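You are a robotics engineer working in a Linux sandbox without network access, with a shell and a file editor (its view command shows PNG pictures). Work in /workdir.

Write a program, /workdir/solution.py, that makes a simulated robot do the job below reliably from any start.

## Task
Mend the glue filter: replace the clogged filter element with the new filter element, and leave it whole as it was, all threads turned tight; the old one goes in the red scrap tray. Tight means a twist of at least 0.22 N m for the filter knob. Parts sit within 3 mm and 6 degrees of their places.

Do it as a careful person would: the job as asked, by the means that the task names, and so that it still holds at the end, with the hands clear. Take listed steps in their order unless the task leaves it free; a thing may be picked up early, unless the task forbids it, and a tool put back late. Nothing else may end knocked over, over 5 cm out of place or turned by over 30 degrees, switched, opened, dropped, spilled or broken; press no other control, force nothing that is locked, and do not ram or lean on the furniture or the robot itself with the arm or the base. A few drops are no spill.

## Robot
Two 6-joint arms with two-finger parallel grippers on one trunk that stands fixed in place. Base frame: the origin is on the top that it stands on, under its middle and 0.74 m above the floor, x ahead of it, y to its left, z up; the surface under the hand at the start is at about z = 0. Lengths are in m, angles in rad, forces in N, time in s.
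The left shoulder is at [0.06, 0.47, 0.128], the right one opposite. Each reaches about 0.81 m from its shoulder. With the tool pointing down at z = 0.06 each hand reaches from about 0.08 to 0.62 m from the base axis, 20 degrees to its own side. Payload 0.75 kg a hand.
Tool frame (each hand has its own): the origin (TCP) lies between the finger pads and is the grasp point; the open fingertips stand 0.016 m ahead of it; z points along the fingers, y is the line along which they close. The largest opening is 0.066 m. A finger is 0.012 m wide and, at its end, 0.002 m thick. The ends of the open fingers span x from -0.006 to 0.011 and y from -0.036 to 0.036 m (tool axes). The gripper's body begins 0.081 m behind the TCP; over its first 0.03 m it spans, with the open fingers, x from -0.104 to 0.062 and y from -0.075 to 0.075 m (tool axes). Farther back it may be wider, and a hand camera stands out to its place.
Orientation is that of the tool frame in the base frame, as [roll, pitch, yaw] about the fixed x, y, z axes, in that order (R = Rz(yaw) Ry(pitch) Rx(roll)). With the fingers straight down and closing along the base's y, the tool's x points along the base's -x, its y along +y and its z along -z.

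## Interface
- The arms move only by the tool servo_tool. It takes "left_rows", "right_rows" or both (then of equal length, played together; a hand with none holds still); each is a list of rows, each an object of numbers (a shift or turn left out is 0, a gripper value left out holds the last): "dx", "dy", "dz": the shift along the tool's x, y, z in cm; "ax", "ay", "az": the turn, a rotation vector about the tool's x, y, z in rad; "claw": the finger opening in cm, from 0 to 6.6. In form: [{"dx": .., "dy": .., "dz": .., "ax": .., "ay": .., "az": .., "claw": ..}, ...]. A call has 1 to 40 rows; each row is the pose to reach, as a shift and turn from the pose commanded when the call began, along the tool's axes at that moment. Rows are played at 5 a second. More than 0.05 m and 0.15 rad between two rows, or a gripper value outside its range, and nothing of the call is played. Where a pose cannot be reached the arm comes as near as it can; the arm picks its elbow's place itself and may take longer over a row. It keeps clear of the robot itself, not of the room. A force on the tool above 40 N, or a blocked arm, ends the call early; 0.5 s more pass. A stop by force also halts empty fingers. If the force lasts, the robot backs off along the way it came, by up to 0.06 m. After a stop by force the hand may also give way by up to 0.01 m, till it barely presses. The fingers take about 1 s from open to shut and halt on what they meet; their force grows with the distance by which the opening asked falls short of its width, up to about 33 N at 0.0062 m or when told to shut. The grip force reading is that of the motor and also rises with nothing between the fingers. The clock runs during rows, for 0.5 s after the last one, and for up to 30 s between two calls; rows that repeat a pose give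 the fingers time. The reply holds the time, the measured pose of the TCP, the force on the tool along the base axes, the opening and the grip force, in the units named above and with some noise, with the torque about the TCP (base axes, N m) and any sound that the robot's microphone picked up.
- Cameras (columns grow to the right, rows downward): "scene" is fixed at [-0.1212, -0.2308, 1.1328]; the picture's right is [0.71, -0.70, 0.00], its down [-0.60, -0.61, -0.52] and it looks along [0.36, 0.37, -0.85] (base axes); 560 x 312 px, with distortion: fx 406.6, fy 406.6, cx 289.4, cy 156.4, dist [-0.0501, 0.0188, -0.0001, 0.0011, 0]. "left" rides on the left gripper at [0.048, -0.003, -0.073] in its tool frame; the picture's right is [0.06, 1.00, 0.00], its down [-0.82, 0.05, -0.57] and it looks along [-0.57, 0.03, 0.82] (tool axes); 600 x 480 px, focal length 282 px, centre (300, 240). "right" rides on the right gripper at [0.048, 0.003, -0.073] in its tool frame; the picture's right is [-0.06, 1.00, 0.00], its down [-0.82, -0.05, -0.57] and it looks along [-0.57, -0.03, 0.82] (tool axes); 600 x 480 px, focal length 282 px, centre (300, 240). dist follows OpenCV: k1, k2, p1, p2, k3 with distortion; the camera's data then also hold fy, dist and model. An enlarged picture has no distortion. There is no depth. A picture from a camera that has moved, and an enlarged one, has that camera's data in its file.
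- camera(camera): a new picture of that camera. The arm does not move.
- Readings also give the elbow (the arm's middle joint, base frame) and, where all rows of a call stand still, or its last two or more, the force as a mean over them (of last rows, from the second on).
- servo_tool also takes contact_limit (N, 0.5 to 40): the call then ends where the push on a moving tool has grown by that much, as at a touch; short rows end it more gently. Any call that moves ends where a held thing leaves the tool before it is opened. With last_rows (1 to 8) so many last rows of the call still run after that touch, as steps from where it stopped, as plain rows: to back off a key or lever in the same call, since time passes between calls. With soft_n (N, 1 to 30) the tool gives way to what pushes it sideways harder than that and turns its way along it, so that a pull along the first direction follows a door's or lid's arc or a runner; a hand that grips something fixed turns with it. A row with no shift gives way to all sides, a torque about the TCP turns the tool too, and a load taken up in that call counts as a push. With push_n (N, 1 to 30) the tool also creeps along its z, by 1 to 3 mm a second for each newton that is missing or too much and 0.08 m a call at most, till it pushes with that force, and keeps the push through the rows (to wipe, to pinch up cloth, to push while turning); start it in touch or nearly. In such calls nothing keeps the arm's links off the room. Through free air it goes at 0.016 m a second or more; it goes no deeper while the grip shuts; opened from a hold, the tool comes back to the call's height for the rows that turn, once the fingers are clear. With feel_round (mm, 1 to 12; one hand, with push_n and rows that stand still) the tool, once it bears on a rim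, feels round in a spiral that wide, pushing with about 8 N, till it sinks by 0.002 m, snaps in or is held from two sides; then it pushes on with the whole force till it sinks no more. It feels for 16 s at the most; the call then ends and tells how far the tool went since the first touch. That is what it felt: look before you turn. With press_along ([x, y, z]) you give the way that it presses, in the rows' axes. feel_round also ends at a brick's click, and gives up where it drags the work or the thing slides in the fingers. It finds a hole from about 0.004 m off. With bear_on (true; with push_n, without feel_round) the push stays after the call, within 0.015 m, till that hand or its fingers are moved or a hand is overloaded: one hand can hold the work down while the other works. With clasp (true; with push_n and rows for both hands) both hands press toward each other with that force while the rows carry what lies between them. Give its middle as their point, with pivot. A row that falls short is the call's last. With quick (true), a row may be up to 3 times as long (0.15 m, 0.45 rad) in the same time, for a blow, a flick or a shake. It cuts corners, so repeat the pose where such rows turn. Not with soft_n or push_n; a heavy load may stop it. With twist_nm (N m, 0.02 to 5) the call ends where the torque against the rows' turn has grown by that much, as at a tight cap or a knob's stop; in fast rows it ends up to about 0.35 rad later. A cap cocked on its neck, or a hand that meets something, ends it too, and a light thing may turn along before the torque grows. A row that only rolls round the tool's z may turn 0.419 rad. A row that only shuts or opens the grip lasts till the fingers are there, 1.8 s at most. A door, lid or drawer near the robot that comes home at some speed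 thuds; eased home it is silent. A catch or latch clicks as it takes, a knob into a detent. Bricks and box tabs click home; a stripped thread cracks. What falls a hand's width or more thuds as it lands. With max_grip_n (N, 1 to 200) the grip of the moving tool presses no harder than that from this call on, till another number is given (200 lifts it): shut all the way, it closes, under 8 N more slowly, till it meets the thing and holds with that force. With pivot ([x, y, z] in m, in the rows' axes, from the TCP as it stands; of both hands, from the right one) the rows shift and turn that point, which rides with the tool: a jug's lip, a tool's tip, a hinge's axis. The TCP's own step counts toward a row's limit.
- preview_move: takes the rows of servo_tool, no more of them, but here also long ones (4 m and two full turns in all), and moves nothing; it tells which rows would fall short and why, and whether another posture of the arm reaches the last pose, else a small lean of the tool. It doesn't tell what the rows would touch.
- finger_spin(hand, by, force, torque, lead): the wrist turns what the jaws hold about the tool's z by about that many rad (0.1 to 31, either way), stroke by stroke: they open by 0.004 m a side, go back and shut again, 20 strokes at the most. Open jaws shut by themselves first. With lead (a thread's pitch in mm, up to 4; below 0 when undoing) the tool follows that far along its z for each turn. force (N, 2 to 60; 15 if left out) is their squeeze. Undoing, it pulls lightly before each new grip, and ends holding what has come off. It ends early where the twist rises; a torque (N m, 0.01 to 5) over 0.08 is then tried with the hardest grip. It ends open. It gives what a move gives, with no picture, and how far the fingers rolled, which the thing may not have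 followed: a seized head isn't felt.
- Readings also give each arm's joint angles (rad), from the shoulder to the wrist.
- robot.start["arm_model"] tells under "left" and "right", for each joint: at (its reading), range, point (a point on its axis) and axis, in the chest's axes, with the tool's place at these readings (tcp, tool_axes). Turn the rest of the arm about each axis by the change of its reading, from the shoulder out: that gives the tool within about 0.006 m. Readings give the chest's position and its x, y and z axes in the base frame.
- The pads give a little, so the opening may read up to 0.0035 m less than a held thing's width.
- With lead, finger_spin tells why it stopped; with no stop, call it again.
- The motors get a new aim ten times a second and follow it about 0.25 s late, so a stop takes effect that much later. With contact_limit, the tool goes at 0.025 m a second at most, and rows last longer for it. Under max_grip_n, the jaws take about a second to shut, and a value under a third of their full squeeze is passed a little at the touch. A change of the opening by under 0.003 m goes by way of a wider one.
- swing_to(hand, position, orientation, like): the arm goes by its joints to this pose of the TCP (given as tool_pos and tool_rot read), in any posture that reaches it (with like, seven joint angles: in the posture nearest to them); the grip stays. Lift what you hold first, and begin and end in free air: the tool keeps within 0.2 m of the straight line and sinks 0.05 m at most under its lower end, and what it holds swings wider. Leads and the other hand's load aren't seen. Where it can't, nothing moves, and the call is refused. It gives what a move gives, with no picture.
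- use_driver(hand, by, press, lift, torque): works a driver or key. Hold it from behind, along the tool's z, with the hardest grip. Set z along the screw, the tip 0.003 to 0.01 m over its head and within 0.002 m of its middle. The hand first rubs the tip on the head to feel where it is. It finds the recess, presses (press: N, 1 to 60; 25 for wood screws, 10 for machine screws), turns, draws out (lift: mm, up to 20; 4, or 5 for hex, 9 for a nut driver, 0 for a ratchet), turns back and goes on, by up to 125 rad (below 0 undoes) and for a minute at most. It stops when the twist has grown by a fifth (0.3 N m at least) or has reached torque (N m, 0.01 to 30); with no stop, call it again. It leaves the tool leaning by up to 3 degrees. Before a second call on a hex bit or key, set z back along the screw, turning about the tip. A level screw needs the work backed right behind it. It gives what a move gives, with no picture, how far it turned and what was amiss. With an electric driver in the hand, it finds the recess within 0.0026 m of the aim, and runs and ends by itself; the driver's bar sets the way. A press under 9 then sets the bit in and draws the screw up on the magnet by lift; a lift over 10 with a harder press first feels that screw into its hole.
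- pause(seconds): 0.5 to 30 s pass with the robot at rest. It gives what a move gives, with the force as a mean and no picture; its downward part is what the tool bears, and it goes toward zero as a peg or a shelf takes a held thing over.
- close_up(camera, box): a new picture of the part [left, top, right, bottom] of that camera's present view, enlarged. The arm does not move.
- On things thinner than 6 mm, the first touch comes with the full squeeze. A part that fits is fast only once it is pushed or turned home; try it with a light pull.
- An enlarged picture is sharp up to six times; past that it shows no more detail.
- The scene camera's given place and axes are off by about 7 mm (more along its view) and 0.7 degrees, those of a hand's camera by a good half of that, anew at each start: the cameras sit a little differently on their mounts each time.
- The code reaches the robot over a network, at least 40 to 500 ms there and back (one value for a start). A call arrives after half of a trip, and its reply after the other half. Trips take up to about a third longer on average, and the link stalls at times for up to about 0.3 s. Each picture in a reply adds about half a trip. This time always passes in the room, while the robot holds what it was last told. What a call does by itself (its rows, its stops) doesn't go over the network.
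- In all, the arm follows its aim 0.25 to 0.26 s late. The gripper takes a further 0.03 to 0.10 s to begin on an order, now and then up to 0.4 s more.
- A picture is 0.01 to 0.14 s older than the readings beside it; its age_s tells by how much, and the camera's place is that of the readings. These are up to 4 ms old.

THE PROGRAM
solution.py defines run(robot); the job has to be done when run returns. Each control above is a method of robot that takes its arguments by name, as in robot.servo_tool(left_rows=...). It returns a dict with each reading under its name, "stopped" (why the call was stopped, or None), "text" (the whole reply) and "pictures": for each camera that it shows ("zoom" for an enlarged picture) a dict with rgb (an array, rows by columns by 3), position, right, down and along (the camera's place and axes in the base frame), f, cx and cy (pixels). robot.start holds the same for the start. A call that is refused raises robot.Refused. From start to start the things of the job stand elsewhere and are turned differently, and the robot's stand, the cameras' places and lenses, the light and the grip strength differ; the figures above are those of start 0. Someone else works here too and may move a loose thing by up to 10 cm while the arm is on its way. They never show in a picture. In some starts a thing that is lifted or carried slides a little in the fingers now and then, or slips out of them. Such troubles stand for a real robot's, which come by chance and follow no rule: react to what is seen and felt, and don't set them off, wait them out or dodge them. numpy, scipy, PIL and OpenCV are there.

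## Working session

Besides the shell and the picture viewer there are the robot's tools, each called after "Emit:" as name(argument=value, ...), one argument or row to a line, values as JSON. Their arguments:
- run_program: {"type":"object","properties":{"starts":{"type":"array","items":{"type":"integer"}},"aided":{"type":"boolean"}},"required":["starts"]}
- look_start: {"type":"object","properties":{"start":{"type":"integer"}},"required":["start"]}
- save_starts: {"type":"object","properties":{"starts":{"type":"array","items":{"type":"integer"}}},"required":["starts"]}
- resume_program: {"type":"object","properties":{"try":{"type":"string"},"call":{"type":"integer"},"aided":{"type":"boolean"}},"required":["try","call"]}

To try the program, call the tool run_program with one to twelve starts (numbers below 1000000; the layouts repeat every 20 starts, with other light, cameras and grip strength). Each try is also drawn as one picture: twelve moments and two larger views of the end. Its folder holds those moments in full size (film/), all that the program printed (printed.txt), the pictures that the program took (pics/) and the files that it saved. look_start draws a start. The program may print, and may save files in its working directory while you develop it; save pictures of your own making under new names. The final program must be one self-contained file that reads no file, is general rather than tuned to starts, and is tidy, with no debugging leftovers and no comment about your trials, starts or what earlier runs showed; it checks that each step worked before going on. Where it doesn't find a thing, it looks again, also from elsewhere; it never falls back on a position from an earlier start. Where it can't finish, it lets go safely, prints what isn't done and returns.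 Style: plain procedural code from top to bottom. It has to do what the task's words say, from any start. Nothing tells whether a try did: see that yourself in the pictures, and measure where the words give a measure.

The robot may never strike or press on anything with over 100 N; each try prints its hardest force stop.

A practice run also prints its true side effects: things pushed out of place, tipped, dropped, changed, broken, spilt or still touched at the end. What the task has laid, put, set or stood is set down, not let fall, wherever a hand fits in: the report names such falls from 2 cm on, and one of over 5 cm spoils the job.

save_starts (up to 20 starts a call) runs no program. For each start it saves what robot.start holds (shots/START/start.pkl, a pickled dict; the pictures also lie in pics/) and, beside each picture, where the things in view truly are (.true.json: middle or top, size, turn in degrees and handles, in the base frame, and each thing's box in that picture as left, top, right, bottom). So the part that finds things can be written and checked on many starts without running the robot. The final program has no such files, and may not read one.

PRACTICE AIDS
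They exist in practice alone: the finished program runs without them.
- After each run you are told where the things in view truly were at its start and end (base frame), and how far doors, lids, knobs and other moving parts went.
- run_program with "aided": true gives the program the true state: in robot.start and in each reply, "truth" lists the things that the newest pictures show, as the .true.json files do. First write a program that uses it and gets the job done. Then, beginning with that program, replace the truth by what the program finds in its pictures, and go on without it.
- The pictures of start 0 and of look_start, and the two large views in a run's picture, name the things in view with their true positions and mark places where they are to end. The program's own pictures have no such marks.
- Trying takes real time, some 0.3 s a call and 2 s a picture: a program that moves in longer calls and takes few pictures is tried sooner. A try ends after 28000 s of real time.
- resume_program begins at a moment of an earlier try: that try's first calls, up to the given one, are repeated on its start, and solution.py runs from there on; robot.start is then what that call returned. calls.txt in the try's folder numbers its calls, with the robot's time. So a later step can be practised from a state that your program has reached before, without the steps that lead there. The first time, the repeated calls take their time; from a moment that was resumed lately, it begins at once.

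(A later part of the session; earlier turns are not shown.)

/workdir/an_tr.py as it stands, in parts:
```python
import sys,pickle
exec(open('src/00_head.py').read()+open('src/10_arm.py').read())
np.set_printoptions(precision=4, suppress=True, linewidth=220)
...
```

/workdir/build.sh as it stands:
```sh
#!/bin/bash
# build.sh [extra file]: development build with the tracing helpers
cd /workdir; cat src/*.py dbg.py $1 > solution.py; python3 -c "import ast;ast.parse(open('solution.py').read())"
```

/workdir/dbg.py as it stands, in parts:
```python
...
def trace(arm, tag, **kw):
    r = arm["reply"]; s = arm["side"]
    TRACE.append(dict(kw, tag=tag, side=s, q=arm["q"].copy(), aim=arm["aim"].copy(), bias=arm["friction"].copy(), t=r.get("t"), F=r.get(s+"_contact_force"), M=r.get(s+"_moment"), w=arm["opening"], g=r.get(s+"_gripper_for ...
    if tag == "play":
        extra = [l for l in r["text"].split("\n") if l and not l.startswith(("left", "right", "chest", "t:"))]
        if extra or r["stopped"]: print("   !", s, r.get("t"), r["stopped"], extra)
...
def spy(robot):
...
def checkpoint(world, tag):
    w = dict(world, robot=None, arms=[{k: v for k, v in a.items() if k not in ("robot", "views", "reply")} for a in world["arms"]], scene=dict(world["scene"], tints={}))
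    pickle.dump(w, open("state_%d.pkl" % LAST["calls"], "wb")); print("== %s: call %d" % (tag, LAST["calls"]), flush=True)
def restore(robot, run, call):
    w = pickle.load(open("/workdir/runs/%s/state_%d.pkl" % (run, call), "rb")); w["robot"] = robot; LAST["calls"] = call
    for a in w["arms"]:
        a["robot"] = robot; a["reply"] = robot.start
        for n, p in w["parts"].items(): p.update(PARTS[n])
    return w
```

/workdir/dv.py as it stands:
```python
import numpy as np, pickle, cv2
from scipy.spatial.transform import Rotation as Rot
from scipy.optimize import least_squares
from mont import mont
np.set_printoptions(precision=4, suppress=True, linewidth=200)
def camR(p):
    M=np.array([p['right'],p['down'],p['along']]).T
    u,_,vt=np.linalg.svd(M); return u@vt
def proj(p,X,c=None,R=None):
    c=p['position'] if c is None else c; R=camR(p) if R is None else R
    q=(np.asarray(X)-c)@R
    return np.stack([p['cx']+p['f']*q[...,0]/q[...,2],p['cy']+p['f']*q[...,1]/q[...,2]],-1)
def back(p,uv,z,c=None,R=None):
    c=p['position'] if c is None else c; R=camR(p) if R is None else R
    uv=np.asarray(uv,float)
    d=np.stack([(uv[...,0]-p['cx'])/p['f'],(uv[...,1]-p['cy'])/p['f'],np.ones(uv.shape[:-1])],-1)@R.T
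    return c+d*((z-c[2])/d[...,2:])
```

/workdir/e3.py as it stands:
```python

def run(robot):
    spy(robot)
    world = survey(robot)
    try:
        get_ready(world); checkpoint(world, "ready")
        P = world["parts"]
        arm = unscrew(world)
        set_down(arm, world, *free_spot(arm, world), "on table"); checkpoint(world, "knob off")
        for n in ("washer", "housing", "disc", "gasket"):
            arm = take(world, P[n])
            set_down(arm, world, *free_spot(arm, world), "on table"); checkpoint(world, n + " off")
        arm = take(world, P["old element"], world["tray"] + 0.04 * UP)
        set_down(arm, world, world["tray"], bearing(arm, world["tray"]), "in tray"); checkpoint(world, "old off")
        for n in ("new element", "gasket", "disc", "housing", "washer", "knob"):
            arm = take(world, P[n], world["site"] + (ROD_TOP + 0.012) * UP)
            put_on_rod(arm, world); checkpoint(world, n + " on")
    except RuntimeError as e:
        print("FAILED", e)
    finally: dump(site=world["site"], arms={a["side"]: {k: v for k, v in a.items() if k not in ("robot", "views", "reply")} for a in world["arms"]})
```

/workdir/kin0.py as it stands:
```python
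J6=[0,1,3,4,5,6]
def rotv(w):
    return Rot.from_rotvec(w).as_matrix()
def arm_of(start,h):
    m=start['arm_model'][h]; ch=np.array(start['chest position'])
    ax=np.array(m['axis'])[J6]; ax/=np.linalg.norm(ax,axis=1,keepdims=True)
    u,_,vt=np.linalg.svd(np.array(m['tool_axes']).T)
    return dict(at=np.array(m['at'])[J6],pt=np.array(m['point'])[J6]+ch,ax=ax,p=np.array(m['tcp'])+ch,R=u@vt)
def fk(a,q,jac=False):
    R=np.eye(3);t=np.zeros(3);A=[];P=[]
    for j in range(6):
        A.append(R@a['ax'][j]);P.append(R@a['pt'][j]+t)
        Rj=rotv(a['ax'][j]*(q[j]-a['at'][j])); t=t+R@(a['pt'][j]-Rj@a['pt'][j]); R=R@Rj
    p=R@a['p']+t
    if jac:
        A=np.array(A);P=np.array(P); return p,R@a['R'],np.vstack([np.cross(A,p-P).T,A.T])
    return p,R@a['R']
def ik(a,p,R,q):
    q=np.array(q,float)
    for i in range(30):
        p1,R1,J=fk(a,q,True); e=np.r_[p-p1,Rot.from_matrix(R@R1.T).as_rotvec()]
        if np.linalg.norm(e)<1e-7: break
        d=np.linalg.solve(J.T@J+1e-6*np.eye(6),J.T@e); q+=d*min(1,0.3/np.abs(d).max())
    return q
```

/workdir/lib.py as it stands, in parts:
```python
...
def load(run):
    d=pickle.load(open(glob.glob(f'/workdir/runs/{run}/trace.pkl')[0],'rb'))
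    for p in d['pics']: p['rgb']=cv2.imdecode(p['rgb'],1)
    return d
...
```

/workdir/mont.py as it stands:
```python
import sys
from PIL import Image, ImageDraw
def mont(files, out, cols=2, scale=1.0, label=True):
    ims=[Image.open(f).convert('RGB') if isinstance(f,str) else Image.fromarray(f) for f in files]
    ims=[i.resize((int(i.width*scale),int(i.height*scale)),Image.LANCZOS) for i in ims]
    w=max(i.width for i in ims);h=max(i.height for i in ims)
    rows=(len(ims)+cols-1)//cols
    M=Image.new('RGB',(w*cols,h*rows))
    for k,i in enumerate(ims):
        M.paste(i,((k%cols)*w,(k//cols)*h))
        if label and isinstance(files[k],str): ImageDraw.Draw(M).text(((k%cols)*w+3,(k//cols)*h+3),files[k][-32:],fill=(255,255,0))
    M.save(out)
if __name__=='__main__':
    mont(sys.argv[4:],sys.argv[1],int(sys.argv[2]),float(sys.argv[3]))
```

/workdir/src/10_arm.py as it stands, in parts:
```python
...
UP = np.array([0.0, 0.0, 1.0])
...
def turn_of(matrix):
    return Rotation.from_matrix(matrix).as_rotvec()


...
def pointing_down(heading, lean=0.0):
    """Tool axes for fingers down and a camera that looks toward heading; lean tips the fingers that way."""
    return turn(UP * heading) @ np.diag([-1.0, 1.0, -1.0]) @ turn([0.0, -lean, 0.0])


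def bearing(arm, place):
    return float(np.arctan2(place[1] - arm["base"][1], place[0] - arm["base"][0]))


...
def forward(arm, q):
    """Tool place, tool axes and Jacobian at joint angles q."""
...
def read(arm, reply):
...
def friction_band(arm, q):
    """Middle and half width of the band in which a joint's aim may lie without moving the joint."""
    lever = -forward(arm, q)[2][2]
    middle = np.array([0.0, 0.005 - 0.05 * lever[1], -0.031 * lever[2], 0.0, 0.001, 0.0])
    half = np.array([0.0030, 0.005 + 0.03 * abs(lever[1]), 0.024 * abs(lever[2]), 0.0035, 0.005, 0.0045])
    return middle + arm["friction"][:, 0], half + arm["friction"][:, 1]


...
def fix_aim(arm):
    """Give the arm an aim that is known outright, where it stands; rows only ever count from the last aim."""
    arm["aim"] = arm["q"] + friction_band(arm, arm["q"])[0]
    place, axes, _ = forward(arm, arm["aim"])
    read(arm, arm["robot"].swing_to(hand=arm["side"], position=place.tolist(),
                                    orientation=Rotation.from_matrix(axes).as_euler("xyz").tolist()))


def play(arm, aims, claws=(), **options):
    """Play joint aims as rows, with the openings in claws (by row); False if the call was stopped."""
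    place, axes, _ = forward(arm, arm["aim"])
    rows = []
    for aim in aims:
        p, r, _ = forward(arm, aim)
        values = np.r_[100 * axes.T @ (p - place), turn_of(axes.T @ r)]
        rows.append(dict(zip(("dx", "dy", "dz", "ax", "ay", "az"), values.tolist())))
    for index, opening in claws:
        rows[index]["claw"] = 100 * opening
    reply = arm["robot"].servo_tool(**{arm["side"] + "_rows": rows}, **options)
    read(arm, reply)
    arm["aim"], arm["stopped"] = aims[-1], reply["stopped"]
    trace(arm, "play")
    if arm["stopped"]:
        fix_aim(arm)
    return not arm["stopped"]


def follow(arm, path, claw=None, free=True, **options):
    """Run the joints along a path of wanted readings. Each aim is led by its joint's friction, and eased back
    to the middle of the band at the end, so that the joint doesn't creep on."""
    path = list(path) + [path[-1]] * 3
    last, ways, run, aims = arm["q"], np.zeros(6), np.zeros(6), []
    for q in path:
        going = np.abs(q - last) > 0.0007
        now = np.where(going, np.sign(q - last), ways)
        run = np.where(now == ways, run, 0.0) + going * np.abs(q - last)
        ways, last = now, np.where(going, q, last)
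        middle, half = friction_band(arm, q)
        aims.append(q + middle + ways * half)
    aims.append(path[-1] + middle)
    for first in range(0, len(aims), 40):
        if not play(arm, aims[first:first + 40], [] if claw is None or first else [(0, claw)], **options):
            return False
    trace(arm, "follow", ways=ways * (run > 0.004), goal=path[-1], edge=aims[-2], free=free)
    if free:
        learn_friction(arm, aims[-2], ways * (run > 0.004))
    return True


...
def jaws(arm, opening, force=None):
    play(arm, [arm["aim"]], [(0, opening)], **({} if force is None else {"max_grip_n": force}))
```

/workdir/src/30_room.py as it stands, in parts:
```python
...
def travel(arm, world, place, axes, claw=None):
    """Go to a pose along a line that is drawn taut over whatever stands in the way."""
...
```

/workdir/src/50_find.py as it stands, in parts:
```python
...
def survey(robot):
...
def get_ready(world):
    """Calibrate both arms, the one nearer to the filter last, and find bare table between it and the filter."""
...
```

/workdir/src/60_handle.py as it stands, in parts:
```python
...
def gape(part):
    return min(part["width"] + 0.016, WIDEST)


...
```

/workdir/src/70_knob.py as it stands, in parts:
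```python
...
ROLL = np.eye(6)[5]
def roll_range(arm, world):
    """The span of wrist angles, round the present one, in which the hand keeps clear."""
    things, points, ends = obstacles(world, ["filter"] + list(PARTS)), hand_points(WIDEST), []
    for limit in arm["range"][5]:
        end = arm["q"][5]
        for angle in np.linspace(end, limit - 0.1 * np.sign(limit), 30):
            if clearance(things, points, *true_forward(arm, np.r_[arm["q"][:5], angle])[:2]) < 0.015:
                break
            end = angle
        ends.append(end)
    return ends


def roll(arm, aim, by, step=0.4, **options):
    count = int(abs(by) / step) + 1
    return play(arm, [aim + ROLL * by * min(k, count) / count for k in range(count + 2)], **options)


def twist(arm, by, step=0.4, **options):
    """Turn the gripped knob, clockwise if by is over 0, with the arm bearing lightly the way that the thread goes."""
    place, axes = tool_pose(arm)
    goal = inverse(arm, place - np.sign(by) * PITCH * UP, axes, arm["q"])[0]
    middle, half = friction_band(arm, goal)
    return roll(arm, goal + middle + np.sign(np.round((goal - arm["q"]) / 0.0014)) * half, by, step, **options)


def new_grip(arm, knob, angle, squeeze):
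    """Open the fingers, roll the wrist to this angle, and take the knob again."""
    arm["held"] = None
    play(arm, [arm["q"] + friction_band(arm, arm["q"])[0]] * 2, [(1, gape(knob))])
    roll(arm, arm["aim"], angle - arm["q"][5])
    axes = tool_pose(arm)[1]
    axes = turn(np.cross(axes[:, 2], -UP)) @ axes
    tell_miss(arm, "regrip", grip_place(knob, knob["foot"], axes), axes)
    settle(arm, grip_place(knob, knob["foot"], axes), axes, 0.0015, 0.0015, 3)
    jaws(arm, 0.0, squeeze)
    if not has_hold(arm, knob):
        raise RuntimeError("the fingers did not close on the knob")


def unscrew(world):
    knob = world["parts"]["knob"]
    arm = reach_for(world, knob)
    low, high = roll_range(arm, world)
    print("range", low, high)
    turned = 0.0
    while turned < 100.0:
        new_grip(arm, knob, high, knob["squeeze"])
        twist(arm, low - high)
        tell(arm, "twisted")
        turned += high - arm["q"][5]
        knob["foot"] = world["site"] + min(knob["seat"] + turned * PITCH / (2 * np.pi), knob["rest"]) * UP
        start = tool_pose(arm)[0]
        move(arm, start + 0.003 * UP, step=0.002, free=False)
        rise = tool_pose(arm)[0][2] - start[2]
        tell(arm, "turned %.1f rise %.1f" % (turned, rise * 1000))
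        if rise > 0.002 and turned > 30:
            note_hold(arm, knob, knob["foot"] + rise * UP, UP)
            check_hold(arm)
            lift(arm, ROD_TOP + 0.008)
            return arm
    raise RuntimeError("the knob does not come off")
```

Emit:
run_program(
  starts=[0],
  aided=true,
)

```text
start 0: the program ran to its end; ended at 152 s after 57 calls; force stops 2, the hardest at 60 N; side effects: none; picture: runs/016_start0/film.png
truly, at the start (base frame, m): new filter element middle [0.262, 0.026, 0.03], turned -3.0 degrees; filter housing middle [0.148, 0.02, 0.087], turned -90.0 degrees; filter knob middle [0.148, 0.02, 0.155], turned -90.0 degrees; red scrap tray top [0.248, 0.3, 0.004], turned -90.0 degrees; red scrap tray middle [0.248, 0.3, 0.018], turned -90.0 degrees
truly, at the end (base frame, m): new filter element middle [0.262, 0.026, 0.03], turned -3.0 degrees; filter housing middle [0.148, 0.02, 0.087], turned -90.0 degrees; fibre washer middle [0.148, 0.02, 0.141], turned -90.0 degrees; filter knob middle [0.148, 0.02, 0.155], turned -113.0 degrees; red scrap tray top [0.248, 0.3, 0.004], turned -90.0 degrees; leaflet middle [0.435, -0.025, 0.133], turned -90.0 degrees; red scrap tray middle [0.248, 0.3, 0.018], turned -90.0 degrees
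  -5.7    1.8  -17.     4.8   17.4    2.5   -4.8   -5.5    1.1   -0.5   -8.5   -1.4    3.1    0.5   -0.7   -2.9   -0.4   -1.8    5.6   -0.4   -1.  1566.4] 0.9965811965811966 8
left cal [  -3.4   -0.3   37.7   15.8   -3.     2.8   -2.8   -6.9    2.3   -1.2    1.6   -1.3    0.9   -9.6   10.9    0.3   -0.7   -1.8    3.3    0.5   -0.1 1558.4] 0.998262380538662 8
tray [0.243  0.2975 0.004 ] [0.247  0.2935 0.004 ] 0.8257551789283752 230
== ready: call 40
  see #42 knob on rod foot [138.8  17.8 143.3] moved [-0.2  0.3  0.3] tilt [ 0.1 -0.3] share 0.70 TRUE [0.148, 0.02, 0.155] foot [0.143, 0.166] tilt 0
   hover left t 121.2 miss [-0.   0.2 30.1] deg [-0.1 -0.  -0.2] F [-0.5, 3.6, -2.1]
   down left t 124.8 miss [-0.  -0.8 -1.5] deg [0.2 0.1 0.2] F [-0.2, -1.0, 0.8]
   settled left t 127.0 miss [-0.4 -0.4  0.2] deg [0.2 0.2 0.2] F [-1.2, 3.8, -2.0]
range -2.9043300000000003 2.9043300000000003
   regrip left t 130.8 miss [-0.3 -1.4  0.4] deg [0.3 0.3 0. ] F [-0.3, 0.4, -0.2]
   ! left 134.9 stopped in row 9 (left hand): the force on the tool passed its limit at 60 N (the readings are from after the stop); the commanded pose is now the measured one ['stops so far: 1, the hardest at 60 N', 'stopped in row 9 (left hand): the force on the tool passed its limit at 60 N (the readings are from after the stop); the commanded pose is now the measured one']
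twisted left t 135.8 p [125.3  34.  174. ] tilt [-1.96  4.48] w 0.0 g 25.6 F [0.5, 7.8, -3.3] M [-0.11, -0.08, 0.02] 
   ! left 137.6 None ['stops so far: 1, the hardest at 60 N']
turned 2.3 rise 2.2 left t 137.6 p [125.6  33.6 176.2] tilt [-1.9   4.43] w 0.0 g 26.1 F [-0.1, 2.1, -1.1] M [-0.13, -0.04, -0.05] 
   ! left 139.3 None ['stops so far: 1, the hardest at 60 N']
   ! left 141.6 None ['stops so far: 1, the hardest at 60 N']
   regrip left t 141.6 miss [-42.5   4.4  10. ] deg [ 2.3  4.3 -0. ] F [-13.4, -15.0, 5.2]
   ! left 143.8 None ['stops so far: 1, the hardest at 60 N']
   ! left 146.1 None ['stops so far: 1, the hardest at 60 N']
   ! left 148.1 stopped in row 7 (left hand): the force on the tool passed its limit at 42 N (the readings are from after the stop); the commanded pose is now the measured one ['stops so far: 2, the hardest at 60 N', 'stopped in row 7 (left hand): the force on the tool passed its limit at 42 N (the readings are from after the stop); the commanded pose is now the measured one']
   ! left 151.4 None ['stops so far: 2, the hardest at 60 N']
FAILED the fingers did not close on the knob
```

View /workdir/runs/016_start0/film.png

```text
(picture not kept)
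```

```bash
cd /workdir && tail -18 runs/016_start0/calls.txt; python3 - <<'EOF'
from lib import *
d=load('016_start0')
for t in d['trace'][-22:]:
    if t['tag']=='play': print(t['t'],t['q'],t['aim']-t['q'],t['F'],t['M'],round(t['w'],4),t['g'],t['pose'][0])
EOF
```

```text
40 116.5 s camera
41 121.2 s servo_tool
42 121.3 s close_up
43 124.8 s servo_tool
44 127.0 s servo_tool
45 128.1 s servo_tool
46 130.8 s servo_tool
47 132.2 s servo_tool
48 134.9 s servo_tool
49 135.8 s swing_to
50 137.6 s servo_tool
51 139.3 s servo_tool
52 141.6 s servo_tool
53 143.8 s servo_tool
54 146.1 s servo_tool
55 148.1 s servo_tool
56 149.0 s swing_to
57 151.4 s servo_tool
116.4 [ 1.4064 -0.4863  1.9942 -0.0418  1.6211  0.011 ] [-0.004  -0.0077 -0.0075  0.0018  0.0018 -0.0052] [0.2, 0.7, -1.3] [-0.02, -0.06, 0.02] 0.066 0.0 [0.0956 0.2626 0.2407]
121.2 [ 1.4001  0.3578  1.1764 -0.0416  1.5963  0.0008] [-0.0006 -0.0187 -0.0078  0.0016 -0.001   0.0015] [-0.5, 3.6, -2.1] [-0.07, -0.06, 0.01] 0.0499 0.0 [0.139  0.0177 0.2009]
124.8 [ 1.3997  0.3664  1.2688 -0.0407  1.5005  0.0074] [-0.0005 -0.026  -0.0047  0.0007 -0.0017 -0.0044] [-0.2, -1.0, 0.8] [0.07, 0.06, 0.02] 0.0499 0.0 [0.139  0.0168 0.1693]
127.0 [ 1.3996  0.3643  1.2663 -0.0387  1.505   0.0069] [-0.0003 -0.0176 -0.0109 -0.0008  0.0045 -0.0038] [-1.2, 3.8, -2.0] [-0.14, -0.07, -0.03] 0.0499 0.1 [0.1386 0.0172 0.171 ]
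128.1 [ 1.3987  0.3646  1.2645 -0.0367  1.5065  0.0059] [ 0.0004 -0.02   -0.007  -0.0008 -0.0005 -0.0006] [-0.4, 2.9, -2.9] [-0.14, -0.03, -0.02] 0.0499 0.0 [0.1386 0.0171 0.1714]
130.8 [ 1.3991  0.3651  1.2643 -0.0364  1.5064  2.8962] [ 0.     -0.0206 -0.0068 -0.0011 -0.0004  0.0075] [-0.3, 0.4, -0.2] [0.08, -0.01, -0.01] 0.0499 0.1 [0.1388 0.0162 0.1712]
132.2 [ 1.3987  0.3648  1.2652 -0.0393  1.5011  2.9011] [ 0.0004 -0.0203 -0.0077  0.0018  0.0049  0.0025] [-0.4, -2.3, 0.1] [0.08, -0.21, 0.03] 0.035 18.3 [0.1397 0.0155 0.171 ]
134.9 [ 1.4168  0.356   1.2719 -0.0156  1.581   0.6158] [-0.0186 -0.0112 -0.0263 -0.0225 -0.0704 -3.525 ] [2.9, 13.5, 4.8] [-0.05, -0.05, 0.09] 0.0062 6.6 [0.1235 0.0315 0.1739]
137.6 [ 1.4135  0.3522  1.2699 -0.0202  1.5909  0.6122] [-0.0003 -0.0199 -0.0093  0.0021  0.0039  0.0028] [-0.1, 2.1, -1.1] [-0.13, -0.04, -0.05] 0.0 26.1 [0.1256 0.0336 0.1762]
139.3 [ 1.4125  0.3516  1.2697 -0.0164  1.5902  0.6113] [ 0.0005 -0.0182 -0.0081 -0.0025  0.0017 -0.0007] [-0.2, 2.4, -2.4] [-0.12, -0.06, 0.04] 0.0501 0.1 [0.1253 0.0334 0.1766]
141.6 [1.46   0.353  1.2519 0.0301 1.5731 2.875 ] [-0.047  -0.0196  0.0096 -0.049   0.0188  0.0286] [-13.4, -15.0, 5.2] [-0.41, 0.19, -0.35] 0.0483 0.0 [0.0966 0.022  0.1813]
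143.8 [1.4595 0.3304 1.2871 0.0228 1.5336 2.8335] [-0.0601  0.003  -0.0153 -0.0654 -0.0314 -0.0232] [-25.4, 18.2, 8.1] [0.28, 0.25, 0.35] 0.0458 0.1 [0.0981 0.0229 0.1808]
146.1 [1.4579 0.3295 1.2881 0.0256 1.5313 2.8317] [-0.0622  0.0005 -0.0112 -0.0676 -0.0384 -0.0222] [-25.8, 16.5, 9.3] [0.46, 0.2, 0.3] 0.0455 0.1 [0.0983 0.0227 0.1809]
148.1 [1.4577 0.3285 1.2895 0.0316 1.5287 2.8312] [-0.0648  0.0024 -0.0116 -0.075  -0.0384 -0.0233] [-0.1, -1.7, 1.0] [0.13, 0.06, -0.03] 0.0455 0.1 [0.0972 0.0224 0.181 ]
151.4 [1.4532 0.3281 1.2843 0.0258 1.5294 2.828 ] [-0.0013 -0.0172 -0.0049  0.0038 -0.0025 -0.0015] [0.0, -2.0, 1.0] [0.14, -0.03, 0.01] 0.0 13.7 [0.1005 0.0217 0.1827]
```

```bash
cd /workdir && python3 - <<'EOF'
s=open('src/10_arm.py').read()
a=s.index('def play('); b=s.index('def follow(')
s=s[:a]+'''def play(arm, aims, claw=None, **options):
    """Play joint aims as rows, in calls that turn by less than half a turn; False if one was stopped."""
    while aims:
        place, axes, _ = forward(arm, arm["aim"])
        rows = []
        for aim in aims[:40]:
            p, r, _ = forward(arm, aim)
            values = np.r_[100 * axes.T @ (p - place), turn_of(axes.T @ r)]
            rows.append(dict(zip(("dx", "dy", "dz", "ax", "ay", "az"), values.tolist())))
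            if np.linalg.norm(values[3:]) > 2.7:
                break
        if claw is not None:
            rows[0]["claw"], claw = 100 * claw, None
        reply = arm["robot"].servo_tool(**{arm["side"] + "_rows": rows}, **options)
        read(arm, reply)
        arm["aim"], arm["stopped"], aims = aims[len(rows) - 1], reply["stopped"], aims[len(rows):]
        trace(arm, "play")
        if arm["stopped"]:
            fix_aim(arm)
            return False
    return True


'''+s[b:]
s=s.replace('''    for first in range(0, len(aims), 40):
        if not play(arm, aims[first:first + 40], [] if claw is None or first else [(0, claw)], **options):
            return False
''','''    if not play(arm, aims, claw, **options):
        return False
''')
s=s.replace('[(0, opening)], **','opening, **')
open('src/10_arm.py','w').write(s)
s=open('src/70_knob.py').read()
s=s.replace('''    play(arm, [arm["q"] + friction_band(arm, arm["q"])[0]] * 2, [(1, gape(knob))])
''','''    play(arm, [arm["q"] + friction_band(arm, arm["q"])[0]])
    jaws(arm, gape(knob))
''')
s=s.replace('''    count = int(abs(by) / step) + 1
    return play(arm, [aim + ROLL * by * min(k, count) / count for k in range(count + 2)], **options)''','''    return play(arm, [aim + ROLL * angle for angle in np.linspace(0.0, by, int(abs(by) / step) + 2)], **options)''')
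s=s.replace('''        twist(arm, low - high)
''','''        if not twist(arm, low - high):
            raise RuntimeError("the hand was stopped in turning the knob")
''')
s=s.replace("limit - 0.1 * np.sign(limit)","limit - 0.2 * np.sign(limit)")
open('src/70_knob.py','w').write(s)
s=open('dbg.py').read()
s=s.replace('("left", "right", "chest", "t:")','("left", "right", "chest", "t:", "stops so far", "stopped")')
open('dbg.py','w').write(s)
s=open('e3.py').read()
s=s.replace('''    world = survey(robot)
    try:
        get_ready(world); checkpoint(world, "ready")
''','''    world = restore(robot, "016_start0", 40)
    try:
''')
open('e4.py','w').write(s)
EOF
./build.sh e4.py
```

```text
(no output)
```

Emit:
resume_program(
  try="016_start0",
  call=40,
  aided=true,
)

```text
start 0: the program ran to its end; ended at 147 s after 15 calls; force stops 1, the hardest at 53 N; side effects: ft knob is still touched; picture: runs/017_start0/film.png
truly, at the start (base frame, m): new filter element middle [0.262, 0.026, 0.03], turned -3.0 degrees; filter housing middle [0.148, 0.02, 0.087], turned -90.0 degrees; filter knob middle [0.148, 0.02, 0.155], turned -90.0 degrees; red scrap tray top [0.248, 0.3, 0.004], turned -90.0 degrees; red scrap tray middle [0.248, 0.3, 0.018], turned -90.0 degrees
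truly, at the end (base frame, m): new filter element middle [0.262, 0.026, 0.03], turned -3.0 degrees; filter housing middle [0.148, 0.02, 0.087], turned -90.0 degrees; fibre washer middle [0.148, 0.02, 0.141], turned -90.0 degrees; filter knob middle [0.148, 0.02, 0.155], turned -123.0 degrees; red scrap tray top [0.248, 0.3, 0.004], turned -90.0 degrees; leaflet middle [0.435, -0.025, 0.133], turned -90.0 degrees; red scrap tray middle [0.248, 0.3, 0.018], turned -90.0 degrees
  see #42 knob on rod foot [138.9  17.8 143.2] moved [-0.1  0.2  0.2] tilt [ 0.1 -0.3] share 0.69 TRUE [0.148, 0.02, 0.155] foot [0.143, 0.166] tilt 0
   hover left t 121.1 miss [-0.1  0.1 29.3] deg [-0.1 -0.  -0.3] F [-0.1, 2.4, -2.1]
   down left t 124.7 miss [ 0.2 -0.9 -1. ] deg [ 0.1 -0.1  0.2] F [0.6, -1.1, -0.3]
   settled left t 131.5 miss [ 1.  -0.2  1.1] deg [0.2 0.1 0. ] F [0.0, 0.8, -0.5]
range -2.80433 2.80433
   regrip left t 135.8 miss [ 0.9 -1.6  1.7] deg [0.2 0.2 0. ] F [0.5, -4.1, 1.8]
   ! left 146.5 stopped in row 7 (left hand): the force on the tool passed its limit at 53 N (the readings are from after the stop); the commanded pose is now the measured one []
FAILED the hand was stopped in turning the knob
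```

```bash
cd /workdir && tail -14 runs/017_start0/calls.txt; python3 - <<'EOF'
from lib import *
d=load('017_start0')
for t in d['trace'][-22:]:
    if t['tag']=='play': print(t['t'],t['q'],t['aim']-t['q'],t['F'],t['M'],round(t['w'],4),t['g'],t['pose'][0])
EOF
ls runs/017_start0/film
```

```text
42 121.3 s close_up
43 124.7 s servo_tool
44 127.0 s servo_tool
45 129.3 s servo_tool
46 131.5 s servo_tool
47 132.4 s servo_tool
48 133.3 s servo_tool
49 135.8 s servo_tool
50 138.0 s servo_tool
51 140.3 s servo_tool
52 141.8 s servo_tool
53 144.2 s servo_tool
54 146.5 s servo_tool
55 147.4 s swing_to
121.1 [ 1.4003  0.3579  1.1788 -0.0416  1.5937 -0.0009] [-0.0008 -0.0188 -0.0103  0.0016  0.0016  0.0031] [-0.1, 2.4, -2.1] [-0.16, -0.02, 0.02] 0.0499 0.2 [0.1389 0.0176 0.2001]
124.7 [ 1.4002  0.3653  1.2686 -0.0428  1.4999  0.008 ] [-0.0011 -0.0249 -0.005   0.0027 -0.0006 -0.0047] [0.6, -1.1, -0.3] [0.06, 0.05, 0.01] 0.0499 0.1 [0.1392 0.0167 0.1698]
127.0 [ 1.399   0.365   1.2597 -0.0427  1.5109  0.0043] [ 0.0007 -0.0194 -0.0031  0.0012 -0.0028 -0.0013] [-0.5, 5.2, -2.0] [-0.14, 0.0, 0.01] 0.0499 0.1 [0.1397 0.0171 0.1726]
129.3 [ 1.3982  0.3659  1.26   -0.0417  1.5117  0.0035] [ 0.0002 -0.0207 -0.0016  0.0031 -0.0048 -0.0009] [1.0, -2.7, 0.4] [0.12, 0.02, 0.01] 0.0499 0.1 [0.1398 0.0173 0.1721]
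131.5 [ 1.3974  0.3642  1.2632 -0.0407  1.5081  0.0027] [ 0.0019 -0.0181 -0.005   0.0007 -0.0005 -0.0009] [0.0, 0.8, -0.5] [-0.08, -0.05, 0.03] 0.0499 0.0 [0.14   0.0173 0.1719]
132.4 [ 1.3971  0.3641  1.2621 -0.0397  1.5104  0.0022] [-0.0003 -0.0196 -0.0049  0.0006 -0.0029 -0.0012] [-1.1, 5.1, -2.0] [-0.19, -0.06, 0.02] 0.0499 0.1 [0.1399 0.0175 0.1724]
133.3 [ 1.3969  0.3644  1.2608 -0.0397  1.5113  0.002 ] [-0.0001 -0.02   -0.0036  0.0006 -0.0038 -0.001 ] [-0.3, 4.0, -1.6] [-0.14, -0.06, -0.02] 0.0499 0.1 [0.14   0.0174 0.1726]
135.8 [ 1.3975  0.3652  1.26   -0.0385  1.509   2.7915] [-0.0007 -0.0207 -0.0029 -0.0006 -0.0016  0.0118] [0.5, -4.1, 1.8] [0.14, -0.01, 0.0] 0.0499 0.2 [0.1399 0.016  0.1725]
138.0 [ 1.3977  0.3614  1.2782 -0.0385  1.4946  2.7903] [ 0.0006 -0.0252 -0.0045  0.0017 -0.0009  0.0009] [0.6, -2.0, 0.3] [-0.01, 0.02, -0.02] 0.0499 0.1 [0.1396 0.0171 0.1688]
140.3 [ 1.3966  0.361   1.2751 -0.0366  1.4988  2.7909] [ 0.0016 -0.0251 -0.0026 -0.0002 -0.005   0.0008] [0.3, 0.2, -0.1] [0.02, 0.01, -0.03] 0.0499 0.0 [0.1397 0.0173 0.1699]
141.8 [ 1.3974  0.3605  1.2759 -0.0385  1.4978  2.7919] [ 0.0008 -0.0246 -0.0035  0.0016 -0.004  -0.0001] [2.0, -4.0, 0.2] [0.12, 0.13, -0.01] 0.0345 17.6 [0.1397 0.0173 0.1699]
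144.2 [ 1.3967  0.3607  1.2692 -0.037   1.5109 -0.1544] [ 0.0002 -0.0223 -0.01    0.0001 -0.0053 -0.0457] [-1.6, 5.7, -0.5] [0.0, 0.06, 0.47] 0.0352 19.0 [0.1393 0.0193 0.1718]
146.5 [ 1.3782  0.3707  1.2529 -0.0575  1.4424 -2.5297] [ 0.0187 -0.0323  0.0063  0.0206  0.0632 -0.2878] [-0.2, -10.4, -4.0] [0.06, -0.04, 0.14] 0.0138 5.4 [0.1556 0.0037 0.1725]
00_0s.png
01_11s.png
02_16s.png
03_33s.png
04_47s.png
05_68s.png
06_73s.png
07_88s.png
08_100s.png
09_125s.png
10_132s.png
11_147s.png
```

View /workdir/runs/017_start0/film.png

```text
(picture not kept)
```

```bash
cd /workdir && python3 - <<'EOF'
from lib import *
for r in ('016_start0','017_start0'):
  d=load(r)
  for s,a in d['arms'].items(): print(s,a['axes'][5]@a['tool'][:,2],a['range'][5])
  for t in d['trace']:
    if t['tag']=='follow' and t['side']=='left': print('%6.1f'%t['t'],t['ways'].astype(int),'miss',np.round((t['q']-t['goal'])*1e3,1),'mid',np.round(t['bias'][:,0]*1e3,1),'half',np.round(t['bias'][:,1]*1e3,1),t['F'])
EOF
```

```text
left -0.999999680135256 [-3.0043  3.0043]
right 0.9999996790272642 [-3.0043  3.0043]
   5.2 [-1 -1  1  0 -1 -1] miss [-1.4  1.3 -1.  -0.4 -0.3 -1.1] mid [0. 0. 0. 0. 0. 0.] half [0. 0. 0. 0. 0. 0.] [-0.8, 0.2, -1.1]
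  68.4 [ 1  1 -1  0 -1 -1] miss [ 1.9  2.1 -2.9 -1.6 -2.2  0. ] mid [ 1.1 -0.7  0.6  0.   0.2  0.7] half [-0.3  0.2  0.1  0.  -0.  -0.2] [0.3, -0.6, -0.1]
  73.5 [ 1  1  1 -1 -1  1] miss [ 1.8 -0.1 -2.7 -1.4  7.3  2.8] mid [ 0.1 -1.6  1.8  0.   0.9  0.7] half [-1.  -0.4 -0.6  0.  -0.2 -0.2] [-0.6, -0.5, 0.1]
  77.9 [-1  1 -1 -1  1 -1] miss [-0.7  2.   0.9  0.3  1.8 -0.2] mid [-0.5 -1.6  2.5  0.9 -1.  -0.4] half [-1.4 -0.3 -0.2 -0.2  0.2 -1. ] [-0.6, -1.2, 0.7]
  83.0 [ 1  1 -1  1  1 -1] miss [ 1.1 -0.6  5.   0.4 -3.1 -1.4] mid [-0.2 -2.   2.3  0.8 -1.6 -0.4] half [-1.6 -0.6 -0.  -0.2 -0.2 -1. ] [0.7, -2.1, 1.6]
  88.4 [ 1  1 -1  1  1  1] miss [-0.8  4.2 -2.7 -2.   2.3  2. ] mid [-0.6 -1.9  1.2  0.6 -0.9 -0.1] half [-1.8 -0.5  0.6 -0.3  0.2 -1.1] [1.1, -1.4, 0.6]
  94.4 [ 1 -1  1 -1 -1  1] miss [ 1.2 -1.2  6.  -0.5 -7.5  0.6] mid [-0.3 -2.7  1.7  1.1 -1.3 -0.6] half [-1.7 -0.8  0.4  0.  -0.  -1.5] [0.3, 1.7, -2.3]
 100.3 [-1  1 -1  0  1 -1] miss [-0.7 -2.4  1.   0.6  1.3  0.9] mid [-0.7 -2.4  0.2  1.2  0.2 -0.8] half [-1.8 -1.1 -0.6 -0.  -0.9 -1.6] [-0.8, 4.8, -2.4]
 105.2 [ 0  1  1  0 -1  0] miss [-0.7 -0.9  3.6  0.6  0.3 -0.8] mid [-0.4 -1.9  0.   1.2 -0.1 -1. ] half [-1.9 -0.9 -0.5 -0.  -1.  -1.5] [-0.3, 4.1, -2.7]
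 116.4 [ 0 -1  1  0  1 -1] miss [ 3.6  0.3 -2.7 -0.5 -0.9  4.2] mid [-0.4 -1.8 -0.8  1.2 -0.1 -1. ] half [-1.9 -0.8 -0.9 -0.  -1.  -1.5] [0.2, 0.7, -1.3]
 121.2 [-1  1 -1  0  1 -1] miss [ 0.2 -1.3 -1.8 -0.3  2.  -3.3] mid [-0.4 -1.8 -0.3  1.2  0.  -1.8] half [-1.9 -0.8 -0.7 -0.  -0.9 -1.1] [-0.5, 3.6, -2.1]
 124.8 [ 0  0  1  0 -1  0] miss [ 0.1  6.3 -4.5  0.6  2.4  3.2] mid [-0.5 -1.6  0.1  1.2 -0.3 -1.2] half [-1.9 -0.6 -0.9 -0.  -1.1 -1.3] [-0.2, -1.0, 0.8]
 127.0 [ 0  0 -1  0  1 -1] miss [-0.2 -2.1  2.7  2.  -4.3  2.7] mid [-0.5 -1.6  1.1  1.2 -0.8 -1.2] half [-1.9 -0.6 -0.5 -0.  -0.8 -1.3] [-1.2, 3.8, -2.0]
 137.6 [ 0  0 -1  0  1  0] miss [-0.1  1.1  1.  -0.9 -3.  -4.4] mid [-0.5 -1.6  0.5  1.2 -0.  -1.7] half [-1.9 -0.6 -0.2 -0.  -0.5 -1.2] [-0.1, 2.1, -1.1]
 143.8 [-1  0  1 -1 -1 -1] miss [ 59.6 -22.6   6.4  66.7  32.4  21.5] mid [-0.5 -1.6  0.5  1.2 -0.  -1.7] half [-1.9 -0.6 -0.2 -0.  -0.5 -1.2] [-25.4, 18.2, 8.1]
 146.1 [-1  1  0 -1 -1 -1] miss [ 59.  -20.1   1.   67.2  38.   19. ] mid [-3.1 -1.6 -0.8 -0.4 -1.5 -3.2] half [-1.1 -0.6 -0.8  0.8  0.2 -0.7] [-25.8, 16.5, 9.3]
left -0.999999680135256 [-3.0043  3.0043]
right 0.9999996790272642 [-3.0043  3.0043]
 121.1 [-1  1 -1  0  1 -1] miss [ 0.4 -1.1  0.6 -0.3 -0.6 -4.9] mid [-0.4 -1.8 -0.3  1.2  0.  -1.8] half [-1.9 -0.8 -0.7 -0.  -0.9 -1.1] [-0.1, 2.4, -2.1]
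 124.7 [ 0  0  1  0 -1  1] miss [ 0.5  5.2 -4.8 -1.5  1.7  3.8] mid [-0.6 -1.6 -0.4  1.2  0.1 -0.8] half [-1.9 -0.7 -0.6 -0.  -0.9 -1.4] [0.6, -1.1, -0.3]
 127.0 [ 0  0 -1  0  1 -1] miss [-1.2 -0.3 -5.6  0.1  3.6 -0.5] mid [-0.6 -1.6  0.6  1.2 -0.2 -1.8] half [-1.9 -0.7 -0.2 -0.  -0.7 -2. ] [-0.5, 5.2, -2.0]
 129.3 [ 0  0  1  1 -1  0] miss [-0.7  0.9 -5.9 -1.8  5.  -0.8] mid [-0.6 -1.6  1.8  1.2 -0.8 -1.7] half [-1.9 -0.7 -0.7 -0.  -1.  -2. ] [1.0, -2.7, 0.4]
 131.5 [ 0  0  1  0 -1  0] miss [-2.4 -1.7 -1.3  1.  -0.2 -0.8] mid [-0.6 -1.6  3.   1.6 -1.7 -1.7] half [-1.9 -0.7 -0.2  0.2 -0.5 -2. ] [0.0, 0.8, -0.5]
 138.0 [ 0 -1  1  0 -1  1] miss [-1.1  5.5 -1.6 -0.   0.3 -2.6] mid [-0.6 -1.6  3.3  1.6 -1.7 -1.7] half [-1.9 -0.7 -0.1  0.2 -0.5 -2. ] [0.6, -2.0, 0.3]
 140.3 [ 0 -1  0  0  0  1] miss [-2.2  4.1 -3.2  1.9  4.2 -1.9] mid [-0.6 -2.8  3.6  1.6 -1.7 -1.1] half [-1.9  0.  -0.   0.2 -0.5 -1.7] [0.3, 0.2, -0.1]
```

```bash
cd /workdir && cat > e5.py <<'EOF'

def run(robot):
    spy(robot)
    world = restore(robot, "016_start0", 40)
    arm = world["arms"][0]
    arm["friction"][:] = 0
    D = pointing_down(bearing(arm, world["site"]))
    travel(arm, world, world["site"] + 0.22 * UP, D)
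    out = []
    mid, half = friction_band(arm, arm["q"]); print(mid, half)
    for n in (1, 3):
        for f in (0.0, 0.0, 0.5, 0.75, 1.0, 1.25, 1.5, 1.75, 2.0):
            for s in ((1, 1, 1, -1, -1, -1) if f else (1,)):
                q = arm["q"].copy(); w = s * np.array([1, -1, 1, 1, -1, 1])
                play(arm, [q + mid + w * f * half] * n + [q + mid])
                print(n, f, s, np.round((arm["q"] - q) * w * s * 1000, 1), arm["reply"]["left_contact_force"])
EOF
./build.sh e5.py
```

```text
(no output)
```

Emit:
resume_program(
  try="016_start0",
  call=40,
  aided=true,
)

```text
start 0: the program ran to its end; ended at 233 s after 89 calls; force stops 0; side effects: ft knob is still touched; picture: runs/018_start0/film.png
truly, at the start (base frame, m): new filter element middle [0.262, 0.026, 0.03], turned -3.0 degrees; filter housing middle [0.148, 0.02, 0.087], turned -90.0 degrees; filter knob middle [0.148, 0.02, 0.155], turned -90.0 degrees; red scrap tray top [0.248, 0.3, 0.004], turned -90.0 degrees; red scrap tray middle [0.248, 0.3, 0.018], turned -90.0 degrees
truly, at the end (base frame, m): new filter element middle [0.262, 0.026, 0.03], turned -3.0 degrees; filter housing middle [0.148, 0.02, 0.087], turned -90.0 degrees; fibre washer middle [0.148, 0.02, 0.141], turned -90.0 degrees; filter knob middle [0.148, 0.02, 0.155], turned -90.0 degrees; red scrap tray top [0.248, 0.3, 0.004], turned -90.0 degrees; leaflet middle [0.435, -0.025, 0.133], turned -90.0 degrees; red scrap tray middle [0.248, 0.3, 0.018], turned -90.0 degrees

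3 0.0 1 [ 0.2 -0.4 -1.   0.  -0.6  0.2] [0.7, -0.6, 0.8]
3 0.5 1 [ 1.   1.4  1.6 -0.1  4.1  2.2] [-0.4, 1.2, 0.1]
3 0.5 1 [ 1.1 -0.7 -2.6 -0.1  1.2 -0.8] [0.7, -4.5, 2.7]
3 0.5 1 [-0.4  0.2  0.2  2.   0.1 -0.2] [0.6, -2.8, 0.8]
3 0.5 -1 [ 0.4  0.6 -0.1 -2.   0.3  0.2] [-0.4, 5.2, -4.0]
3 0.5 -1 [ 0.  -0.5 -1.5 -0.  -1.  -0. ] [-0.1, 5.2, -3.0]
3 0.5 -1 [ 0.7  0.3  0.2 -2.   0.8  0.4] [0.2, 1.1, -1.3]
3 0.75 1 [-0.2 -1.3 -3.1  1.9  0.2  0.1] [0.1, -3.7, 3.3]
3 0.75 1 [0.  0.7 0.7 2.  1.1 0.3] [0.4, -3.0, 0.8]
3 0.75 1 [0.6 1.7 3.  1.  2.3 0.8] [0.1, -3.0, 0.8]
3 0.75 -1 [-0.4 -1.6 -2.5 -1.  -1.9 -0.6] [-0.2, 1.2, -1.3]
3 0.75 -1 [ 0.4  0.4 -0.4  0.  -0.8  0.4] [-1.4, 5.3, -3.4]
3 0.75 -1 [-0.4 -0.2 -0.6 -0.  -0.4 -0.4] [0.3, -2.4, 1.5]
3 1.0 1 [ 3.3 -1.5  1.6 -0.   5.   1.5] [0.8, -3.2, 0.8]
3 1.0 1 [2.4 0.7 0.4 1.  1.6 2.6] [-1.0, 2.7, -1.3]
3 1.0 1 [3.  2.  3.8 0.9 6.8 1.4] [-0.7, -1.6, 0.2]
3 1.0 -1 [-1.4 -7.4 -3.2 -1.9  0.2  0.3] [0.9, -5.7, 2.4]
3 1.0 -1 [-0.5 -5.  -3.3 -1.8 -4.3 -0.9] [0.3, 5.0, -3.3]
3 1.0 -1 [ 0.4 -5.7 -4.4 -1.8 -4.8 -0.1] [-0.1, -1.8, 0.0]
3 1.25 1 [ 1.9 -0.6  1.7  2.   4.3  0.3] [0.2, -5.5, 2.4]
3 1.25 1 [ 2.   4.8 10.3  2.   7.5  1.5] [-0.2, 0.4, 0.8]
3 1.25 1 [3.7 0.6 3.9 1.  5.2 4. ] [0.3, -3.0, 1.4]
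3 1.25 -1 [-0.1 -6.5 -2.7 -2.8 -0.3 -0.4] [0.9, -6.6, 2.8]
3 1.25 -1 [ 0.4 -7.5 -3.7 -1.8 -1.2 -0.9] [0.4, -4.7, 2.5]
3 1.25 -1 [-0.9 -8.1 -6.7 -0.8 -3.6 -0.1] [0.0, -4.6, 1.7]
3 1.5 1 [ 3.1 -0.3  1.   3.   3.4  2.6] [-0.3, -1.8, 1.0]
3 1.5 1 [2.5 2.5 2.6 2.  3.1 3.9] [0.7, -0.4, 0.1]
3 1.5 1 [3.8 4.1 2.9 0.  0.6 4.8] [-1.3, 4.0, -3.2]
3 1.5 -1 [-0.4 -8.9 -3.3 -1.7 -1.4 -0.6] [0.7, -3.6, 0.5]
3 1.5 -1 [ 1.  -8.4 -0.7 -3.6  0.4  1.7] [0.0, -5.2, 1.8]
3 1.5 -1 [ -0.8 -10.   -0.8  -0.6   0.3  -1.9] [0.9, -2.9, 0.3]
3 1.75 1 [3.5 7.1 0.7 0.9 0.4 5.6] [0.1, 6.1, -3.5]
3 1.75 1 [ 1.4  5.4 -0.1  0.7  1.5  1.6] [-0.1, 3.2, -1.4]
3 1.75 1 [ 3.5  6.  -0.4  0.7  1.4  5.6] [-0.9, 6.6, -3.9]
3 1.75 -1 [ -0.1 -24.7 -14.8   3.1  -7.9  -2.1] [1.4, -6.9, 3.0]
3 1.75 -1 [ -1.5 -17.1  -8.5  -2.2  -4.6   0.1] [0.7, -5.4, 1.8]
3 1.75 -1 [  1.6  -8.8 -13.3  -3.3 -12.9   3.6] [1.4, -5.4, 9.1]
3 2.0 1 [ 2.2 15.8  8.4  3.2  6.7  2. ] [-1.1, 7.8, -2.6]
3 2.0 1 [ 3.6 13.5  7.2  1.2  7.6  4.1] [-1.2, 6.8, -3.0]
3 2.0 1 [ 4.6 11.5  3.3  0.2  3.7  2.8] [-0.4, 5.3, -2.6]
3 2.0 -1 [ -0.1 -24.8 -10.3  -2.7  -3.8  -0.6] [0.6, -8.8, 1.9]
3 2.0 -1 [ -0.4 -17.3 -10.5  -4.   -7.5  -1.2] [0.1, -0.5, -0.3]
3 2.0 -1 [  1.7  -8.9 -13.5  -3.2 -13.1   3.6] [0.3, -2.3, 7.4]
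```

```bash
cd /workdir && head -48 runs/018_start0/printed.txt; python3 - <<'EOF'
from lib import *
d=load('018_start0')
for t in d['trace'][:26]:
    if t['tag']=='play': print(t['t'],t['q'],np.round((t['aim']-t['q'])*1e3,1),t['F'],t['M'],np.round(t['pose'][0]*1e3,1))
EOF
cat an_fr.py | head -40
```

```text
[ 0.0011 -0.0182 -0.009   0.      0.0007  0.0006] [0.0026 0.0189 0.007  0.0035 0.0048 0.0043]
1 0.0 1 [ 0.3 -0.4 -1.3 -0.  -0.9  0.2] [-0.1, 2.7, -1.9]
1 0.0 1 [ 0.  -0.  -0.4 -0.  -0.4 -0. ] [-1.2, 3.1, -1.4]
1 0.5 1 [ 1.8  1.   1.2 -0.   4.2 -0.1] [0.3, 1.5, -1.0]
1 0.5 1 [ 0.  -0.4 -1.2  1.  -0.9  0.1] [0.3, -0.9, 0.9]
1 0.5 1 [ 0.7  1.   0.8 -0.   1.8  0.8] [0.8, -2.5, 1.7]
1 0.5 -1 [-0.  -0.4 -3.7 -0.  -3.2 -0.1] [-1.0, 5.1, -2.9]
1 0.5 -1 [-0.3  0.1 -1.9 -0.  -2.  -0.3] [-0.8, 5.3, -3.4]
1 0.5 -1 [-0.  -0.  -3.1 -0.  -3.  -0.2] [-0.5, 1.2, -1.6]
1 0.75 1 [ 2.4  0.3  0.2 -0.  -0.2  1.4] [-0.1, -1.0, 1.7]
1 0.75 1 [ 1.2 -1.1  0.1 -0.   1.1  1.3] [0.8, -5.1, 3.3]
1 0.75 1 [ 0.9  1.4  4.6 -0.   4.1  1. ] [1.0, -4.8, 2.7]
1 0.75 -1 [ 0.  -0.4 -0.6 -0.  -0.2  0. ] [0.9, 0.2, 0.5]
1 0.75 -1 [ 0.3 -0.3 -0.5 -0.  -0.2  0.2] [-0.6, 2.6, -2.0]
1 0.75 -1 [ 0.4 -0.3 -1.1  0.  -0.8 -1.6] [-0.8, 3.6, -1.3]
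1 1.0 1 [ 0.6  0.2  0.3 -0.   2.1  0.7] [0.5, -3.2, 1.8]
1 1.0 1 [ 0.6  0.2  0.4  0.   2.2 -1.4] [0.8, -3.1, 2.1]
1 1.0 1 [-0.   0.4  0.6 -0.   3.2  0.1] [0.7, -3.8, 2.0]
1 1.0 -1 [ 0.3  0.2 -1.3 -0.   0.4  1.3] [-1.1, 4.5, -3.4]
1 1.0 -1 [ 0.  -0.6 -2.3 -0.  -1.7 -0. ] [-1.0, 1.5, -1.1]
1 1.0 -1 [-0.3  0.3 -2.5 -0.  -2.8 -0.4] [-1.0, 4.7, -2.2]
1 1.25 1 [ 2.5  0.3  0.6 -0.1  4.2  1.6] [0.6, -3.7, 2.4]
1 1.25 1 [ 1.  -2.2 -3.4  0.  -2.2 -0.1] [0.1, -3.0, 1.7]
1 1.25 1 [ 0.8  0.8 -0.8 -0.  -1.6  0.7] [-0.6, 4.6, -2.7]
1 1.25 -1 [ 0.4 -0.7 -1.7 -2.  -2.   0.1] [0.3, 0.3, 0.0]
1 1.25 -1 [ 1.9 -3.6 -3.8 -2.  -2.3 -0.4] [0.3, -3.9, 2.3]
1 1.25 -1 [-0.3 -4.  -5.9 -1.  -4.9 -0.6] [-0.4, 2.0, -1.8]
1 1.5 1 [2.9 0.4 0.9 1.9 1.4 3.2] [0.4, 1.7, -2.1]
1 1.5 1 [2.7 1.4 2.6 0.9 1.  2.9] [-1.2, 3.5, -1.8]
1 1.5 1 [ 2.2 -0.3 -0.1 -1.1  0.1  2.1] [-0.1, -3.9, 2.7]
1 1.5 -1 [ 0.6 -4.4 -4.1 -2.  -2.8  0.3] [0.4, 2.3, -0.9]
1 1.5 -1 [ 0.2 -3.8 -3.2  0.1 -4.5 -0. ] [-0.6, -1.4, 0.8]
1 1.5 -1 [-0.2 -5.  -4.7 -2.  -1.8 -0.5] [0.6, 1.0, -0.5]
1 1.75 1 [ 2.2 -0.  -0.8  2.  -0.8  2.4] [0.3, -3.8, 1.3]
1 1.75 1 [ 2.1 -0.8 -3.6  2.  -1.9  2.2] [-0.6, 4.4, -2.8]
1 1.75 1 [2.  1.  1.6 0.9 4.4 4.2] [0.7, -2.6, 1.9]
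1 1.75 -1 [-0.3 -7.8 -6.3 -0.8 -5.4 -0.6] [0.0, 2.4, -2.2]
1 1.75 -1 [ 0.2 -6.6 -4.3 -1.9 -2.8 -0.2] [-1.3, 3.7, -2.0]
1 1.75 -1 [-0.3 -7.2 -4.7  0.1 -3.5 -0.4] [-0.5, -0.2, -1.1]
1 2.0 1 [ 3.5  0.6 -0.8  2.  -0.5  3.7] [-0.3, 0.6, -0.9]
1 2.0 1 [0.4 1.8 2.2 1.  1.3 1.5] [0.3, -1.3, 1.5]
1 2.0 1 [ 1.3 -0.5 -3.9 -0.  -3.4  1.2] [-0.8, 4.6, -3.0]
1 2.0 -1 [-1.7 -9.4 -1.8 -0.7 -2.4 -0.8] [0.5, -4.1, 1.3]
1 2.0 -1 [ 0.6 -6.6 -4.3 -1.8 -4.8  0.2] [0.7, 3.7, -3.3]
1 2.0 -1 [ -0.8 -12.2  -9.    0.2  -6.7  -2.1] [0.9, -3.3, 0.7]
3 0.0 1 [-0.1 -0.5 -1.2 -0.   0.3 -0.1] [-0.4, 1.1, -0.3]
3 0.0 1 [ 0.2 -0.4 -1.   0.  -0.6  0.2] [0.7, -0.6, 0.8]
3 0.5 1 [ 1.   1.4  1.6 -0.1  4.1  2.2] [-0.4, 1.2, 0.1]
from dv import *
exec(open('kin0.py').read())
import sys
out,start=pickle.load(open(sys.argv[1]+'/fr.pkl','rb'))
for h in ('right',):
    a=arm_of(start,h); q0=None
    for d in out:
        if d['h']!=h: continue
        p=np.array(d[h+'_tool_pos']);R=Rot.from_euler('xyz',d[h+'_tool_rot']).as_matrix()
        qr=np.array(d[h+'_joint angles'])[J6]; q=ik(a,p,R,qr)
        if q0 is None:q0=d['qc']
        J=fk(a,q,True)[2]; tau=J.T@np.r_[d[h+'_contact_force'],d[h+'_moment']]
        f=lambda x,n=0:' '.join('%6.*f'%(n,v) for v in x)
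        if d['tag'] in range(6):
            j=d['tag']; print(j,f([(d['qc']-q0)[j]*1000,(q-q0)[j]*1000,(qr-q0)[j]*1000,(d['qc']-q)[j]*1000],1),f([tau[j]],2),'|',f((q-q0)*1000,1))
        else: print(d['tag'],d['n'],f((d['qc']-q0)*1000),'|',f((d['qc']-q)*1000,1),'|',f(tau,2))Traceback (most recent call last):
  File "<stdin>", line 2, in <module>
  File "/workdir/lib.py", line 15, in load
    d=pickle.load(open(glob.glob(f'/workdir/runs/{run}/trace.pkl')[0],'rb'))
                       ~~~~~~~~~~~~~~~~~~~~~~~~~~~~~~~~~~~~~~~~~~~^^^
IndexError: list index out of range
```

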